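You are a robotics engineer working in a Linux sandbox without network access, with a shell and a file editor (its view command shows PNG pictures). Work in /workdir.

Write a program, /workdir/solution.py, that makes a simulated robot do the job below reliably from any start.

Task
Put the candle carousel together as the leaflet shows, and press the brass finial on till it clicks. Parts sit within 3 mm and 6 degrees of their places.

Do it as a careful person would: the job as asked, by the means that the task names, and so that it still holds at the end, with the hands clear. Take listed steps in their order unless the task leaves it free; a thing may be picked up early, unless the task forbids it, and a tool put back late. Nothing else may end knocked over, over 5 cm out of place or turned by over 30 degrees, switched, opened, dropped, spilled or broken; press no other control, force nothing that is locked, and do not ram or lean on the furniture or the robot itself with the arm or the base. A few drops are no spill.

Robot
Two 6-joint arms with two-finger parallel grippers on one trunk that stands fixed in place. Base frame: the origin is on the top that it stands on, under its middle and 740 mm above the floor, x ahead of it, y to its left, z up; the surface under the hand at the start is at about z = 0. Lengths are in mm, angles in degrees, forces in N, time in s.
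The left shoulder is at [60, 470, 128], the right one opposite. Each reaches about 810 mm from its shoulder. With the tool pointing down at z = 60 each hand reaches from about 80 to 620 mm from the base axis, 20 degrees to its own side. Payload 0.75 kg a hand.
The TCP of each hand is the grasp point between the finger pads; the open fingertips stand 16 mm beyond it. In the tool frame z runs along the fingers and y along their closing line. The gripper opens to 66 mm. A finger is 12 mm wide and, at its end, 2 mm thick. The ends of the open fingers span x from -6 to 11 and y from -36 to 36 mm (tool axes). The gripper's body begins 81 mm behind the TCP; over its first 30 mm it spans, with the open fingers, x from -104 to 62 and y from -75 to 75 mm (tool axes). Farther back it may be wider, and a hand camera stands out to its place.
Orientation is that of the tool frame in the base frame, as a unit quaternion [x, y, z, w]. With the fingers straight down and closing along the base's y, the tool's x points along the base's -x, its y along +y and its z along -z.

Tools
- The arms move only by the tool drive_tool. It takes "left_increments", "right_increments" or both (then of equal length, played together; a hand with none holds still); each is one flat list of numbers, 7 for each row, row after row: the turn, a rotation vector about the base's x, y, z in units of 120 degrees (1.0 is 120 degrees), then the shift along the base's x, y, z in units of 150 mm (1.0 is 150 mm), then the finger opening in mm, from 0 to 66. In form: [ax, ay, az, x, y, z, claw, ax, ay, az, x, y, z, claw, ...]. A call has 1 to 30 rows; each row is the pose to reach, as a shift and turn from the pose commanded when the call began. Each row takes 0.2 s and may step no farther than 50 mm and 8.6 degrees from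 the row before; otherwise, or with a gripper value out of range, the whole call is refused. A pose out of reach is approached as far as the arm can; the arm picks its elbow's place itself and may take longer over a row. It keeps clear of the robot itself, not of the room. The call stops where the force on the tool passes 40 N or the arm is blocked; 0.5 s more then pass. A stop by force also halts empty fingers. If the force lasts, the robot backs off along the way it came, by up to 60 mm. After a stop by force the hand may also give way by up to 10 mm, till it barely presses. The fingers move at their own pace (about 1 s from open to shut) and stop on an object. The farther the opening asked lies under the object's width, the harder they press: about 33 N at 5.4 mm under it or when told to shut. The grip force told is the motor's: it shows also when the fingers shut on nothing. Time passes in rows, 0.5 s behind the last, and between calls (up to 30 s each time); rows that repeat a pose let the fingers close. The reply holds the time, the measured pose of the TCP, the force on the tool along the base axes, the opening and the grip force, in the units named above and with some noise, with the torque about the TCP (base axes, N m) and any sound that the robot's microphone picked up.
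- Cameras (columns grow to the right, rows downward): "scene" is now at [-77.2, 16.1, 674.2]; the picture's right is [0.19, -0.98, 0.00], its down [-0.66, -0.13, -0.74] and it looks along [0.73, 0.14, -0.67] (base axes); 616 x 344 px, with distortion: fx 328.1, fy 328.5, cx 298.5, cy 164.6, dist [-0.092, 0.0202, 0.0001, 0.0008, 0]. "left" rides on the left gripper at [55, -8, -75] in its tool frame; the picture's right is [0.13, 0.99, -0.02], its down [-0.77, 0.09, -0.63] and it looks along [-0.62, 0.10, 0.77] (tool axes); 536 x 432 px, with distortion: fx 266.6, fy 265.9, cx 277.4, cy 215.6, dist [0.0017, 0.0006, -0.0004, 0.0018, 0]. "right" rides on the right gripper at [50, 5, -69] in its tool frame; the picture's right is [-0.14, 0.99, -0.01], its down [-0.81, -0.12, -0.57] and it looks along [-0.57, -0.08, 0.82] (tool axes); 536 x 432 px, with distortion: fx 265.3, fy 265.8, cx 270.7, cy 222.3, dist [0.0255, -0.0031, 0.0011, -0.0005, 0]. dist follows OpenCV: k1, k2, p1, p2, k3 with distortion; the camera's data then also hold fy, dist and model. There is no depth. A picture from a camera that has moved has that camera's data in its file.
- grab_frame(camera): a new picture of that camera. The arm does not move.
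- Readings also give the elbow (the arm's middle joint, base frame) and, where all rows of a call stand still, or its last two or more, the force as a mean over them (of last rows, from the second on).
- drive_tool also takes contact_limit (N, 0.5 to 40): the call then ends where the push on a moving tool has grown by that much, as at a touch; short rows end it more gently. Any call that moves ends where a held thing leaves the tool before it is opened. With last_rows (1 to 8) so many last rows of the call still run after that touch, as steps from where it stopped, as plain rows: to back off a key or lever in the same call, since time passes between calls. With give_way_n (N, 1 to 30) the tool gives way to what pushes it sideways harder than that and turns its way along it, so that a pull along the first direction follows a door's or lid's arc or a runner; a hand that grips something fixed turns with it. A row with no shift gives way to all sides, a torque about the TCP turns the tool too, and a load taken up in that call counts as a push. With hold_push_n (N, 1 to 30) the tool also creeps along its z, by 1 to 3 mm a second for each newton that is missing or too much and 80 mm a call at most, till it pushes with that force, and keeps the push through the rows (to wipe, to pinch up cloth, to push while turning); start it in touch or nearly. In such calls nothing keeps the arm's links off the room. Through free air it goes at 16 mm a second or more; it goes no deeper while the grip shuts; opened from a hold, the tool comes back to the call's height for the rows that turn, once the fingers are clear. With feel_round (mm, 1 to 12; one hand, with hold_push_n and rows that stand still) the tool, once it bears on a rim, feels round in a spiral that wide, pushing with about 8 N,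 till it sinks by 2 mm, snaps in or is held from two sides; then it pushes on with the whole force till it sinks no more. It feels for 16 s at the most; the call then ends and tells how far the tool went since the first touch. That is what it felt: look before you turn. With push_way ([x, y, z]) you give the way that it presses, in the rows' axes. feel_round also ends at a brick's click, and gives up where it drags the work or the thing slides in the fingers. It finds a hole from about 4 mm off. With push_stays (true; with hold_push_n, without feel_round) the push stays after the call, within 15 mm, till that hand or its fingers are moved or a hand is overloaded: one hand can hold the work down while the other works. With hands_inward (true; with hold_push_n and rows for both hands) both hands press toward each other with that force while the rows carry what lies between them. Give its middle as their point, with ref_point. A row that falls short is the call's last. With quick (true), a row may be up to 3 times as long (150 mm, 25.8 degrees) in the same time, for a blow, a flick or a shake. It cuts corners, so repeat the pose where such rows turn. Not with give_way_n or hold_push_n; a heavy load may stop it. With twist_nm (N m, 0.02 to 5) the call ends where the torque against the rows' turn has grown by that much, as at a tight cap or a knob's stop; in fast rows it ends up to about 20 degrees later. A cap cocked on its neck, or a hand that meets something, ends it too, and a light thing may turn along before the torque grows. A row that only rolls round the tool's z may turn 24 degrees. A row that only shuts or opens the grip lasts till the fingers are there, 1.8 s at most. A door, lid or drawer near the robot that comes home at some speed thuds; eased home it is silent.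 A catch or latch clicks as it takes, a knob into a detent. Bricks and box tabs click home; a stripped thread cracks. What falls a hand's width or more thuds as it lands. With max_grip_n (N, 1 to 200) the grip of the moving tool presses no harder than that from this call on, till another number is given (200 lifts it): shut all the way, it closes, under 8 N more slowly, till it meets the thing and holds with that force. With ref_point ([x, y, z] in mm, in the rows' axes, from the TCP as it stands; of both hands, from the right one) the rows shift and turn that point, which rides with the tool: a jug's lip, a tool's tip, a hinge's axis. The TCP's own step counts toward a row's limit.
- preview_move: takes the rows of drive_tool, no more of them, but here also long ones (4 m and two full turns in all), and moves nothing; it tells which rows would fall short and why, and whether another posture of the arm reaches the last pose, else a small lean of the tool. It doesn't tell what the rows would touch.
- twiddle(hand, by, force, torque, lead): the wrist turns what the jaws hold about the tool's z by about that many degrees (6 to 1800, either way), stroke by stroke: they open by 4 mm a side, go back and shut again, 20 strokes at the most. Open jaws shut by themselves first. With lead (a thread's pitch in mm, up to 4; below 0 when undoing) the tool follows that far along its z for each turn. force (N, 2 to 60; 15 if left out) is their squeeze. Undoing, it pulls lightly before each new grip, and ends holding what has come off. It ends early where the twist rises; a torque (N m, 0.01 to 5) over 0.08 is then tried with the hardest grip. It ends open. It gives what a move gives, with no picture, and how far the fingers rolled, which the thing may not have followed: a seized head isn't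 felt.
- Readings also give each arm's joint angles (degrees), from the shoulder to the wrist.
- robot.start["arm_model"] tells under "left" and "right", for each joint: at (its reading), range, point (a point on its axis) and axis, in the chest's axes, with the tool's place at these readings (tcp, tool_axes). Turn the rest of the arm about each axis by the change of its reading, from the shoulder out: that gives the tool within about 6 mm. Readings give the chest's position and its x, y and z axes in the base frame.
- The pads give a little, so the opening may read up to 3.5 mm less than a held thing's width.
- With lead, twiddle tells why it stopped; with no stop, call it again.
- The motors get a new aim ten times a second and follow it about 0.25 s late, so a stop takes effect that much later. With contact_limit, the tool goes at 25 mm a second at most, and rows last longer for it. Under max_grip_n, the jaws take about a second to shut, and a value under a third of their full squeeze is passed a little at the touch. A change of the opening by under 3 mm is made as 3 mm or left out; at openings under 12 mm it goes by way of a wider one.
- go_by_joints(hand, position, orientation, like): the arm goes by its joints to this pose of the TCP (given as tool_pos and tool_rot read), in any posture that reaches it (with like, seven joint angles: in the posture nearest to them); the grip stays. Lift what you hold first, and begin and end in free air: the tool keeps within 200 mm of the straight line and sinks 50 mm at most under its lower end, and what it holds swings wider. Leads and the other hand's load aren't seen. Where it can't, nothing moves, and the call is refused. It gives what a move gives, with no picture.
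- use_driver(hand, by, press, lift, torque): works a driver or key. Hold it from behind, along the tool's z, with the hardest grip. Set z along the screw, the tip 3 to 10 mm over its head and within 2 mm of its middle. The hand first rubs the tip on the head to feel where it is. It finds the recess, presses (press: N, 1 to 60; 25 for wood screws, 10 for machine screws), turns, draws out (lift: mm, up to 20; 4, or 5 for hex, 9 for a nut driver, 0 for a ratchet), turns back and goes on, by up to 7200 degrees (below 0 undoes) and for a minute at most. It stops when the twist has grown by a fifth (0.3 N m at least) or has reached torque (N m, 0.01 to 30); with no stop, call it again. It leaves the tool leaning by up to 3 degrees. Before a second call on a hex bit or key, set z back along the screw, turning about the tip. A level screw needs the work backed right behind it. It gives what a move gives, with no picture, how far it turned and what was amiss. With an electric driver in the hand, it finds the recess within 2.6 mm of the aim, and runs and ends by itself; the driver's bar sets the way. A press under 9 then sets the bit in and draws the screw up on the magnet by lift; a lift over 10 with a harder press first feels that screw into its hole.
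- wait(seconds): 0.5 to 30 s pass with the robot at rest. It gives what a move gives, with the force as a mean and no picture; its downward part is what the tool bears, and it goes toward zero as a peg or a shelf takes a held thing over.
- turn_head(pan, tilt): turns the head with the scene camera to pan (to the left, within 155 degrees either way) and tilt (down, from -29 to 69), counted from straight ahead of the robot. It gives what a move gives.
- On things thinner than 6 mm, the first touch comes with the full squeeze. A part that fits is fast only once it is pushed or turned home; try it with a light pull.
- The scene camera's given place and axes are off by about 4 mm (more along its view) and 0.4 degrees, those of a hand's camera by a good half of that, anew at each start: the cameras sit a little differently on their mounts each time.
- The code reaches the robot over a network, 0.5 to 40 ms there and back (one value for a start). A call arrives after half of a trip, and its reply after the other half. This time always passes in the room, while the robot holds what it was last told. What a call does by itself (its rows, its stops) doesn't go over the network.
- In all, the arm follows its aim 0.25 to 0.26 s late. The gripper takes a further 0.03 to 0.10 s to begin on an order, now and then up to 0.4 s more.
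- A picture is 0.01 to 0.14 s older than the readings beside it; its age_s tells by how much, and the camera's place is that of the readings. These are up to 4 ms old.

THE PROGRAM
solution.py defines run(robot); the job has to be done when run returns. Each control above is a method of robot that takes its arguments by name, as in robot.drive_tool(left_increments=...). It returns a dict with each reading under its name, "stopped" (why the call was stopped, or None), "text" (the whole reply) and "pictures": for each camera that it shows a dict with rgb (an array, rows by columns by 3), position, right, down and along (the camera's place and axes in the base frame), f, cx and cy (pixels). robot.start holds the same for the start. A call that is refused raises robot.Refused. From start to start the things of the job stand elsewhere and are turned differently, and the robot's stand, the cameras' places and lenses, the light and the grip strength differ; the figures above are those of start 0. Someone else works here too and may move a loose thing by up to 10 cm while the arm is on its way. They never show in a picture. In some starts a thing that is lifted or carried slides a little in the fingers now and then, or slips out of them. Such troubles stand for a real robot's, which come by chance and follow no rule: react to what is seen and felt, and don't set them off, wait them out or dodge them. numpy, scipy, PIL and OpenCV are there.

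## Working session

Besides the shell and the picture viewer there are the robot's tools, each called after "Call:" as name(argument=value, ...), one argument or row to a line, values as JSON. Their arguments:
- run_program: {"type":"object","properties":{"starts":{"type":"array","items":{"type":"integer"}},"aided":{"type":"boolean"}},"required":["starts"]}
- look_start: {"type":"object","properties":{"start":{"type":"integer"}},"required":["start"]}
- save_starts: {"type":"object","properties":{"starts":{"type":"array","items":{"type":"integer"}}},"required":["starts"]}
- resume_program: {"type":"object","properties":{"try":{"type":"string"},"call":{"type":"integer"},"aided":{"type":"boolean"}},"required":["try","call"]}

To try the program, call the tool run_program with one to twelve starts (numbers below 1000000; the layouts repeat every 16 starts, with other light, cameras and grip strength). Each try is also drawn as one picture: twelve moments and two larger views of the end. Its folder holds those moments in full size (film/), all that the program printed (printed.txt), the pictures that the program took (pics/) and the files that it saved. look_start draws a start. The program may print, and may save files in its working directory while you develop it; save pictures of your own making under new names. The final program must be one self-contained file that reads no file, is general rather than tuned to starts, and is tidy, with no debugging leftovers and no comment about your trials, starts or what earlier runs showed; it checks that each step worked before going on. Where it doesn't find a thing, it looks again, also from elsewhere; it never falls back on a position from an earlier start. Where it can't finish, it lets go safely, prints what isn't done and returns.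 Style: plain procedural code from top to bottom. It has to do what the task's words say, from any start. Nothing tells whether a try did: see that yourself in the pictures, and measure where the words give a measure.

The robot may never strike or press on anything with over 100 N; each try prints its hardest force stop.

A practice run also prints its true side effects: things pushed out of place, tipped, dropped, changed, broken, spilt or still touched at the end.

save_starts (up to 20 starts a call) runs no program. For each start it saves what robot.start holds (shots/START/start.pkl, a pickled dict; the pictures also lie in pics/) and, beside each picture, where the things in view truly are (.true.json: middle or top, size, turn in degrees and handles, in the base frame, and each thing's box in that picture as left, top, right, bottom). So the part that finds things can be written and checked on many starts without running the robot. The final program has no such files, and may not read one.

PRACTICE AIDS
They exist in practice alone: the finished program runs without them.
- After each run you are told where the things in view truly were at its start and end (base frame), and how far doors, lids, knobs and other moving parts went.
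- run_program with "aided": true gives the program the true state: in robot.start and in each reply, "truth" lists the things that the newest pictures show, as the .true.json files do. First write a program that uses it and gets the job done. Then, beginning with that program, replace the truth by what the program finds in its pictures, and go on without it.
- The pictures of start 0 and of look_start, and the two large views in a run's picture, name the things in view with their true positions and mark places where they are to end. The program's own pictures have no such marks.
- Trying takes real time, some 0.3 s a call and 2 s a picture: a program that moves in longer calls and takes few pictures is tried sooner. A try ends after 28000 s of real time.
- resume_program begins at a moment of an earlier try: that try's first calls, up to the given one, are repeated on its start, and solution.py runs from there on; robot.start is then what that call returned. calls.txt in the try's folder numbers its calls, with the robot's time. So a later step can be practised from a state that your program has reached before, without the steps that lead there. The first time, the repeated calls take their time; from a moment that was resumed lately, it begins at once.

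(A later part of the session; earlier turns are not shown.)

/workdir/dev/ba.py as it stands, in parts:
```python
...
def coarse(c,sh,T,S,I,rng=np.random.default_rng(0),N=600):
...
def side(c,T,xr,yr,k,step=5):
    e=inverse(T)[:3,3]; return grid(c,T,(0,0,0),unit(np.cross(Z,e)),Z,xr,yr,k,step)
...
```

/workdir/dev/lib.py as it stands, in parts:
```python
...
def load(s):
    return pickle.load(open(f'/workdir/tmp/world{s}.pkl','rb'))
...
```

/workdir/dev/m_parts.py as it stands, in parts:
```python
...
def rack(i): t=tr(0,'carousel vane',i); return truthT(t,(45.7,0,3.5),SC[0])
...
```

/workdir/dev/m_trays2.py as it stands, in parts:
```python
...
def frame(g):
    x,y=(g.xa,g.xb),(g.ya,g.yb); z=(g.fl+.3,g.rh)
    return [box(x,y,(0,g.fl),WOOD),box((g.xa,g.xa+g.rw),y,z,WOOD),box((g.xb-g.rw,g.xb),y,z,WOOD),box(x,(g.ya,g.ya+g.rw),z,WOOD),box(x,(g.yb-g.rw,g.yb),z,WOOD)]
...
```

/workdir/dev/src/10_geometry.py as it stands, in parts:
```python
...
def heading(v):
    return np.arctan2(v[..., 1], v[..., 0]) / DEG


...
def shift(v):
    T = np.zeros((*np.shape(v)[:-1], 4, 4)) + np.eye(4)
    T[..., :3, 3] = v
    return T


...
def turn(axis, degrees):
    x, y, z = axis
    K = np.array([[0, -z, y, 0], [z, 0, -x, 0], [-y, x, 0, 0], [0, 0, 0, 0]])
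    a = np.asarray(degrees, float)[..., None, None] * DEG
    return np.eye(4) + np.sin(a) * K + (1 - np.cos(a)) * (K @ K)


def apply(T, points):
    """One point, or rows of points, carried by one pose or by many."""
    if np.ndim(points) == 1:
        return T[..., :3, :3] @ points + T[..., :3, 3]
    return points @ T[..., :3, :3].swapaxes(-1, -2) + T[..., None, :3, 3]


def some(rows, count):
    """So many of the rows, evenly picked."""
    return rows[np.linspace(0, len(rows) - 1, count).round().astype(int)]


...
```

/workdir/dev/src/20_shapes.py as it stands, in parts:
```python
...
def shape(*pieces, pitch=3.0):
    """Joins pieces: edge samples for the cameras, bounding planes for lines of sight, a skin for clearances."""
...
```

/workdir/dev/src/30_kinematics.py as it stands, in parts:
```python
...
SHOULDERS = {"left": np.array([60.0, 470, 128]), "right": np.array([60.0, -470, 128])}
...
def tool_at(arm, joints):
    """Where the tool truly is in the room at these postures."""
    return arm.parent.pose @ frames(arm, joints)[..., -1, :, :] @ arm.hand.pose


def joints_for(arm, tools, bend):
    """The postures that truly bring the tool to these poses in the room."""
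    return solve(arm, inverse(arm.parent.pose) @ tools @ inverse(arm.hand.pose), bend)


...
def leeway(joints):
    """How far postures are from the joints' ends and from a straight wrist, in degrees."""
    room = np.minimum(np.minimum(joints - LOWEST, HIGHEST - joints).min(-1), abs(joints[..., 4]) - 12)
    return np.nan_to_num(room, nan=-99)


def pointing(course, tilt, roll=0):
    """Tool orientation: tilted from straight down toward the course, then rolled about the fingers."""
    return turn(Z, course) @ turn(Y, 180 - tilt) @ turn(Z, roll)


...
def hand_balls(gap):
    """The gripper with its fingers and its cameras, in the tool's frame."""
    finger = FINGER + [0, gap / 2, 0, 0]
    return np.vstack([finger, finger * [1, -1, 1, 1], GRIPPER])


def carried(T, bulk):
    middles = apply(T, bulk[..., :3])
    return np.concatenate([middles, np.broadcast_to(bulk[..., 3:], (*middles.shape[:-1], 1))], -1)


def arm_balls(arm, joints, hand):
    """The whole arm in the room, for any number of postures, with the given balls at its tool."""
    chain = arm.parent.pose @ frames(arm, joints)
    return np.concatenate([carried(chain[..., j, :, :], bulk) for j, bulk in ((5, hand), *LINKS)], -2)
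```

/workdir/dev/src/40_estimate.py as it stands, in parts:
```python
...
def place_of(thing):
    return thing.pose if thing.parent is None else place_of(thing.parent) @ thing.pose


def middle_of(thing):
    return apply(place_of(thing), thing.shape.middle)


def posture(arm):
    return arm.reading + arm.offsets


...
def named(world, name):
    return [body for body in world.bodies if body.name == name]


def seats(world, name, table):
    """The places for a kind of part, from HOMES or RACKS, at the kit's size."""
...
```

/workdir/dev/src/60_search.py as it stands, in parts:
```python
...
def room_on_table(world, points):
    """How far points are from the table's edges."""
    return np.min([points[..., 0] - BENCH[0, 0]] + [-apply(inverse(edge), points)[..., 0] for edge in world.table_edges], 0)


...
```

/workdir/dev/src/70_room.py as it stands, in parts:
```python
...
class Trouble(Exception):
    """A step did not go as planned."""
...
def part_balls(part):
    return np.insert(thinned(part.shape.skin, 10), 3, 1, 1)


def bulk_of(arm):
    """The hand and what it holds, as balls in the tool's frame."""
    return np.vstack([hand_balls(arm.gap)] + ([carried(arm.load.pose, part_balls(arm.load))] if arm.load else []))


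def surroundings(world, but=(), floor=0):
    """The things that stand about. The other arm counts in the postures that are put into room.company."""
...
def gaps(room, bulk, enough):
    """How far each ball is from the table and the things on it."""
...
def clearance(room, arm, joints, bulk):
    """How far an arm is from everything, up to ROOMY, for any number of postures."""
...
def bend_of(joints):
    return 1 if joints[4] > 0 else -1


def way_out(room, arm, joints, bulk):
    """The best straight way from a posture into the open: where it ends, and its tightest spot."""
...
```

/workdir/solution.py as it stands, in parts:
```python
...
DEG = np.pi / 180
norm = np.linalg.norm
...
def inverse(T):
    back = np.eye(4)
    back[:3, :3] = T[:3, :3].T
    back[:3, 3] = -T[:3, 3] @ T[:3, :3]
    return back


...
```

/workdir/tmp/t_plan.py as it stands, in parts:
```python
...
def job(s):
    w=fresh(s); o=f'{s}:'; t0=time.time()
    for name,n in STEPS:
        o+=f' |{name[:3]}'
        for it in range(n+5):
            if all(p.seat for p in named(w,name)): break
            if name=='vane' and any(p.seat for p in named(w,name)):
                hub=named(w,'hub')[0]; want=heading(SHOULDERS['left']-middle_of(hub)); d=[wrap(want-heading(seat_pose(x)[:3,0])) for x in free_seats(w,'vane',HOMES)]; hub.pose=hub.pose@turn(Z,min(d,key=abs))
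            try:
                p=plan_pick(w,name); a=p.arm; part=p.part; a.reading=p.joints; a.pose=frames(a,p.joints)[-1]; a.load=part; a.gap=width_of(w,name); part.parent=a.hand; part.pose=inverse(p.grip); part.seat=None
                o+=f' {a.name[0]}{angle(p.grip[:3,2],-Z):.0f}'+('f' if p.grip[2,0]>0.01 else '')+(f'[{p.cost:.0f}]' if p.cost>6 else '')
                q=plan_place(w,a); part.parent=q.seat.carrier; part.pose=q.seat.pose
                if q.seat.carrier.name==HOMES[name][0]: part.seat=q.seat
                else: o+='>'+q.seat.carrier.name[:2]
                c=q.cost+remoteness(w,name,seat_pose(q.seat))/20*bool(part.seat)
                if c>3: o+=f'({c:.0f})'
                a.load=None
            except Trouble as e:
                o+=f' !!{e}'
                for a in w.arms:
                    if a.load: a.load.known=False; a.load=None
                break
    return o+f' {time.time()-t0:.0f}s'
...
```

```bash
cd /workdir; cat > dev/src/85_plans.py <<'EOF'
# ---------------------------------------------------------------- planning how to take a part and where to put it

# For each part: its width between the pads, the turns that leave it alike, and the spots (x, z) to take it by, the best first.
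ROUND = range(0, 360, 10)
HOLDS = {"spindle": (9.6, (0, 180), ((0, 70), (0, 100))), "toadstool": (27.8, ROUND, ((0, 38.6),)),
         "tree": (26, ROUND, ((0, 22), (0, 37))), "pillar": (17.6, ROUND, ((0, 64.5), (0, 113))),
         "candle": (14.1, ROUND, ((0, 42), (0, 56))), "cross": (22, (0, 90, 180, 270), ((30, 5), (46, 5))),
         "hub": (53, ROUND, ((0, 10),)), "vane": (11.4, (0,), ((14, 6.5), (28, 6.5), (42, 6.5))),
         "finial": (21.4, ROUND, ((0, 25.6),))}
PAD = np.array([3, 0, 8.5])  # the spot between the fingers that holds a part, in the tool's frame


def width_of(world, name):
    return HOLDS[name][0] * world.size


def spots_of(world, name):
    return np.insert(HOLDS[name][2], 1, 0, 1) * world.size


def room_in_hand(world, name, tools):
    """How far a part stays from all of the hand but the pads, for tool poses in the part's frame."""
    hand = hand_balls(width_of(world, name))
    hand = carried(tools, hand[hand[:, 2] < -20])
    return (cKDTree(world.shapes[name].skin).query(hand[..., :3], distance_upper_bound=50)[0] - hand[..., 3]).min(1)


def grips(world, name):
    """The proper ways to hold a part: the tool's poses in the part's frame, and what speaks against each."""
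    spots = spots_of(world, name)
    courses = range(0, 180, 15) if name == "spindle" else (0,) if HOLDS[name][1] is ROUND else (0, 180)
    spot, course, tilt, roll = np.array(list(product(range(len(spots)), courses, range(0, 130, 6), (0, 180)))).T
    tools = shift(spots[spot]) @ pointing(course, tilt, roll) @ shift(-PAD)
    free = room_in_hand(world, name, tools)
    costs = 0.5 * spot + 0.6 * (roll > 0) + (np.maximum(0, tilt - 40) / 25) ** 2 + np.exp(-free / 2)
    return Record(tools=tools[free > 0.5], costs=costs[free > 0.5])


def stations(room, arm, tools, opening, lift):
    """How awkward it is to stand at each of the tool poses and to rise from there, and the postures for it."""
    low, high = (np.stack([joints_for(arm, shift(Z * z) @ tools, bend) for bend in (1, -1)]) for z in (0, lift))
    ease = np.minimum(leeway(low), leeway(high))
    costs = 4 * np.exp(-ease / 3) + (low[..., 3] / 130) ** 2 + (abs(high - low).max(-1) / 30) ** 2
    costs = np.where(ease > 1, costs, np.inf)
    low, high = (np.where((costs[0] <= costs[1])[..., None], *joints) for joints in (low, high))
    costs = costs.min(0)
    for joints in (low, high):
        valid = np.isfinite(costs)
        bulk = arm_balls(arm, joints[valid], hand_balls(min(66, opening)))
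        free = gaps(room, bulk, 14)
        crowding = (bulk[..., 3] / 8 * (np.exp(-free / 4) - np.exp(-14 / 4))).sum(1)
        costs[valid] += np.where(free.min(1) > 0, crowding, np.inf)
    return costs, low


def best_stations(world, room, arm, name, pose, tools, lift):
    """For each grip, the best of the part's like turns to stand at: its cost, the part's pose and the posture."""
    poses = pose @ turn(Z, HOLDS[name][1])
    costs, joints = stations(room, arm, poses[:, None] @ tools, width_of(world, name) + 12, lift)
    best = costs.argmin(0), np.arange(len(tools))
    return Record(costs=costs[best], poses=poses[best[0]], joints=joints[best])


def seat_pose(seat):
    return place_of(seat.carrier) @ seat.pose


def free_seats(world, name, table):
    """The seats in which, as far as is known, nothing stands."""
    taken = np.array([-1000 * Z] + [place_of(part)[:3, 3] for part in world.parts if part.known and part.parent.name != "hand"])
    free = [seat for seat in seats(world, name, table) if norm(taken - seat_pose(seat)[:3, 3], axis=1).min() > 4]
    if name == "spindle":  # its two holes are to lie side by side before the arm that brings the figures
        for seat in free:
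            seat.pose = seat.pose @ turn(Z, 90 + heading(apply(inverse(seat_pose(seat)), SHOULDERS["left"])))
    return free


def remoteness(name, pose):
    """Pillars and candles go first to the seats that are farthest from the arm on their tray's side."""
    return norm(pose[:3, 3] - SHOULDERS["right"]) / 20 if name in ("pillar", "candle") else 0


def gate_over(room, arm, joints, seat, bulk):
    """The way from the open to just above a seat, if there is one."""
    hover = joints_for(arm, shift(Z * (seat.depth + 12)) @ tool_at(arm, joints), bend_of(joints))
    gate = way_out(room, arm, hover, bulk)
    return gate if gate.tightest > 1 and gate.free > 12 else None


def proper_picks(world, arm, name):
    """Picks whose grip also serves in a free seat. A pillar or candle may go on from its seat to a farther one."""
    held, homes, room = grips(world, name), free_seats(world, name, HOMES), surroundings(world)
    goals = [best_stations(world, room, arm, name, seat_pose(seat), held.tools, seat.depth + 12) for seat in homes]
    for part in named(world, name):
        pose = place_of(part)
        onward = [(seat, goal) for seat, goal in zip(homes, goals)
                  if not part.seat or remoteness(name, seat_pose(seat)) > remoteness(name, pose) + 3]
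        if part.known and any(np.isfinite(goal.costs).any() for _, goal in onward):
            pick = best_stations(world, surroundings(world, [part]), arm, name, pose, held.tools, 25)
            whim = part.setbacks * 2 * world.random.uniform(0.5, 1.5, len(held.tools))
            for seat, goal in onward:
                costs = pick.costs + held.costs + goal.costs + whim + 4 * bool(part.seat) - remoteness(name, seat_pose(seat))
                for i in np.argsort(costs)[:4]:
                    yield Record(cost=costs[i], part=part, arm=arm, joints=pick.joints[i], seat=seat, goal=goal.joints[i],
                                 grip=inverse(pose) @ pick.poses[i] @ held.tools[i])


def rough_picks(world, arm, name):
    """Picks that serve only to lay a part down in a better way; the fingers may close on it askew."""
    for part in named(world, name):
        if part.known and not part.seat:
            pose = place_of(part)
            course, tilt, roll = np.array(list(product(range(-90, 91, 10), range(0, 75, 6), range(-90, 91, 15)))).T
            tools = pointing(course + heading(middle_of(part) - SHOULDERS[arm.name]), tilt, roll)
            tools = np.vstack([shift(spot + Z * rise) @ tools @ shift(-PAD) for spot in apply(pose, spots_of(world, name))
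                               for rise in (0, 2.5)])
            held = inverse(pose) @ tools
            skews = np.arcsin(norm(held[:, [0, 2] if name in ("vane", "cross") else [2], 1], axis=1).clip(0, 1)) / DEG
            tools, held, skews = (rows[skews < 55] for rows in (tools, held, skews))
            costs, joints = stations(surroundings(world, [part]), arm, tools, width_of(world, name) + 16, 20)
            costs += 40 + (skews / 15) ** 2 + part.setbacks * 2 * world.random.uniform(0.5, 1.5, len(costs))
            for i in np.argsort(costs)[:60]:
                yield Record(cost=costs[i], part=part, arm=arm, joints=joints[i], seat=None, grip=held[i])


def plan_pick(world, name):
    """Chooses a part, an arm, a grip, how wide to open the fingers and the way in."""
    room = surroundings(world)
    for picks in (proper_picks, rough_picks):
        options = [pick for arm in world.arms for pick in picks(world, arm, name) if np.isfinite(pick.cost)]
        for pick in sorted(options, key=lambda pick: pick.cost):
            rest = surroundings(world, [pick.part])
            loaded = np.vstack([hand_balls(width_of(world, name)), carried(inverse(pick.grip), part_balls(pick.part))])
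            if pick.seat and not gate_over(rest, pick.arm, pick.goal, pick.seat, loaded + [0, 0, 0, 1]):
                continue
            for spare in (26, 18, 12):
                pick.opening = min(66, width_of(world, name) + spare)
                hand = hand_balls(pick.opening)
                pick.gate = way_out(room, pick.arm, pick.joints, hand)
                tightest = min(pick.gate.tightest, *clearance(room, pick.arm, pick.joints[None], hand))
                if tightest > (spare - 12) / 6 and pick.gate.free > 12:
                    return pick
    raise Trouble(f"no grip reaches the {name}")


def resting_places(world, part):
    """Free spots on the table, as seats without depth, and the free seats in the part's rack."""
    rests = RESTS[part.name][STEADY[part.name]]
    rests = shift(np.outer(-apply(rests, part.shape.corners)[..., 2].min(1), Z)) @ rests
    spots = world.random.uniform((250, -560, 0), (680, 560, 0), (6000, 3))
    poses = shift(spots) @ turn(Z, world.random.uniform(0, 360, len(spots))) @ np.resize(rests, (len(spots), 4, 4))
    points = apply(poses, some(part.shape.skin, 20))
    free = surroundings(world).coarse.query(apply(place_of(world.table), points), distance_upper_bound=25)[0].min(1) > 25
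    poses = poses[free & (room_on_table(world, points).min(1) > 50)]
    return free_seats(world, part.name, RACKS) + [Record(carrier=world.table, pose=pose, depth=0) for pose in poses[:600]]


def plan_place(world, arm):
    """Chooses where the held part goes: home if the grip allows it, else to a place from which another grip does."""
    part, room, homes = arm.load, surroundings(world), free_seats(world, arm.load.name, HOMES)

    def options_for(places):
        goals = [best_stations(world, room, arm, part.name, seat_pose(seat), inverse(part.pose)[None], seat.depth + 12)
                 for seat in places]
        return [Record(cost=goal.costs[0], joints=goal.joints[0], carrier=seat.carrier, depth=seat.depth,
                       pose=inverse(place_of(seat.carrier)) @ goal.poses[0], home=places is homes)
                for seat, goal in zip(places, goals) if np.isfinite(goal.costs[0])]

    def first_open(options):
        for seat in sorted(options, key=lambda seat: seat.cost - seat.home * remoteness(part.name, seat_pose(seat))):
            seat.gate = np.isfinite(seat.cost) and gate_over(room, arm, seat.joints, seat, bulk_of(arm))
            if seat.gate:
                return seat

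    if part.misses < 3 and (seat := first_open(options_for(homes))):
        return seat
    held = grips(world, part.name)
    finals = [held.costs + np.min([best_stations(world, room, other, part.name, seat_pose(seat), held.tools, seat.depth + 12).costs
                                   for seat in homes], 0) for other in world.arms]
    options = sorted(options_for(resting_places(world, part)), key=lambda seat: seat.cost - 5 * bool(seat.depth))[:120]
    for seat in options:
        seat.cost += min((best_stations(world, room, other, part.name, seat_pose(seat), held.tools[best], 25).costs + costs[best]).min()
                         for other, costs in zip(world.arms, finals) for best in [np.argsort(costs)[:12]])
    if seat := first_open(options):
        return seat
    raise Trouble(f"there is no place for the {part.name}")


EOF
sed -i 's/c=q.cost+remoteness.*/c=q.cost/; s/(f.\[{p.cost:.0f}\]. if p.cost>6 else ..)/(f"[{c:.0f}]" if (c:=p.cost+(remoteness(name,seat_pose(p.seat)) if p.seat else 0))>6 else "")/' tmp/t_plan.py; timeout 570 python3 tmp/t_plan.py
```

```text
multiprocessing.pool.RemoteTraceback: 
"""
Traceback (most recent call last):
  File "/workdir/tmp/t_plan.py", line 15, in job
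    q=plan_place(w,a); part.parent=q.seat.carrier; part.pose=q.seat.pose
                                   ^^^^^^
AttributeError: 'types.SimpleNamespace' object has no attribute 'seat'
"""

The above exception was the direct cause of the following exception:

Traceback (most recent call last):
  File "/workdir/tmp/t_plan.py", line 27, in <module>
    for r in Pool(2).imap(job,[int(a) for a in sys.argv[1:]] or [s for s in range(16) if s!=5]): print(r,flush=True)
             ~~~~~~~~~~~~^^^^^^^^^^^^^^^^^^^^^^^^^^^^^^^^^^^^^^^^^^^^^^^^^^^^^^^^^^^^^^^^^^^^^^
AttributeError: 'types.SimpleNamespace' object has no attribute 'seat'
```

```bash
cd /workdir; sed -i 's/q\.seat\./q./g; s/part.seat=q.seat/part.seat=q/' tmp/t_plan.py; timeout 575 python3 tmp/t_plan.py
```

```text
0: |spi r30 |toa l18 |tre l24 |pil r42 r42 r36 r30 |can r60(3) r30 r54(4) r18 |cro r24 |hub l18 |van l12 l12 l12 l12 l12 !!no grip reaches the vane |fin l54 29s
1: |spi r30 |toa l30 |tre l30 |pil l48 r42 r36 r30 |can r24 l18 r24 r18 l30[9] l30[9] l30[9] l30[9] l30[9] |cro r24 |hub l24 |van l12 l12 l18 l24 l18 l30[41]>ta(4) l12 |fin l48 43s
2: |spi r30 |toa l48 |tre l42[8](8) |pil r30 r30 r30 r30 |can r18 r18 r12 r12 |cro r12 |hub l42 |van l36 l30 l30 l36 l42 l36 |fin l48 27s
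3: |spi r36 |toa l42 |tre l42 |pil r18 r36 r30 r0 |can r24 r12 r18 r6 |cro r6 |hub l36 |van l24 l24 l24 l30 l6[45]>va(4) l24 l1[40]>ta(5) l24 |fin l60 43s
4: |spi r36 |toa l54 |tre l54[22](21) |pil r24 r36 r30 r0 |can r18 r12 r18 r18 |cro r24 |hub l48 |van l42 l36 l36 l36 r42[7] l77[55]>ta(6) l36 |fin l54 34s
6: |spi r30 |toa l48 |tre l48 |pil r36 r36 r36 r30 |can r72 r72 r12 r12 |cro r12 |hub l36 |van l24 l24 l24 l24 l24 l64[46]>ta(4) l24 |fin l60 32s
7: |spi r42 |toa l24 |tre l30 |pil l42 r48 r42 r36 |can l42 r42 r30 l24[7] r42 |cro r36 |hub l18 |van l12 l6 l6 l6 l6 l18 |fin l60[8] 33s
8: |spi r36 |toa l54 |tre l48[8](8) |pil r24 r30 r30 r30 |can r18 r18 r18 r18 |cro r24 |hub l42f |van l30 l30 l30 l30 l30 l45[52]>ta(6) l36 |fin l106[43]>ta(6) l48 36s
9: |spi r36 |toa l18 |tre l24 |pil l36 r42 r36 r36 |can l42 l54 r24 r18 |cro r30 |hub l6 |van l0 l0 l0 l0 l6 l0 |fin l48 35s
10: |spi r30 |toa l60[9](8) |tre l60[9](8) |pil r36 r36 r36 r30 |can r12 l42 r12 r18 r42[6](5) |cro r12 |hub l60 |van l48[8] l42 l42 l42 l18[41]>ta(10) l48[10] !!no grip reaches the vane |fin l60f[7] 33s
11: |spi r36 |toa l30 |tre l30 |pil l48 r36 r36 r30 |can l48 r24 r18 l24[7] r24 |cro r24 |hub l24 |van l12 l12 l12 l18 l24 l36[6] |fin l60[7] 32s
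12: |spi r36 |toa l24 |tre l30 |pil l54 r36 r24 r30 |can r18 r18 l18 r18 l24[8](3) r18 |cro r18 |hub l24 |van l12 l12 l12 l36f l36f[12](5) l59[49] |fin l44[51] 39s
13: |spi r36 |toa l48 |tre l48[8](7) |pil r30 r36 r30 r30 |can r24 r60(4) r18 r18 |cro r12 |hub l36 |van l30 l24 l24 l24 l24 l57[47] |fin l36 29s
14: |spi r36 |toa l24 |tre l24 |pil r36 r36 r36 r30 |can l60 r72(3) r12 r12 |cro r36 |hub l24 |van l12 l12 l12 l12 l12 l69[46]>ta(4) l12 |fin l48 33s
15: |spi r36 |toa l36 |tre l30 |pil r36 r36 r36 r30 |can l60 r60 r18 r18 |cro r18 |hub l30 |van l18 l18 l18 l18 l18 l18 |fin l54 32s
```

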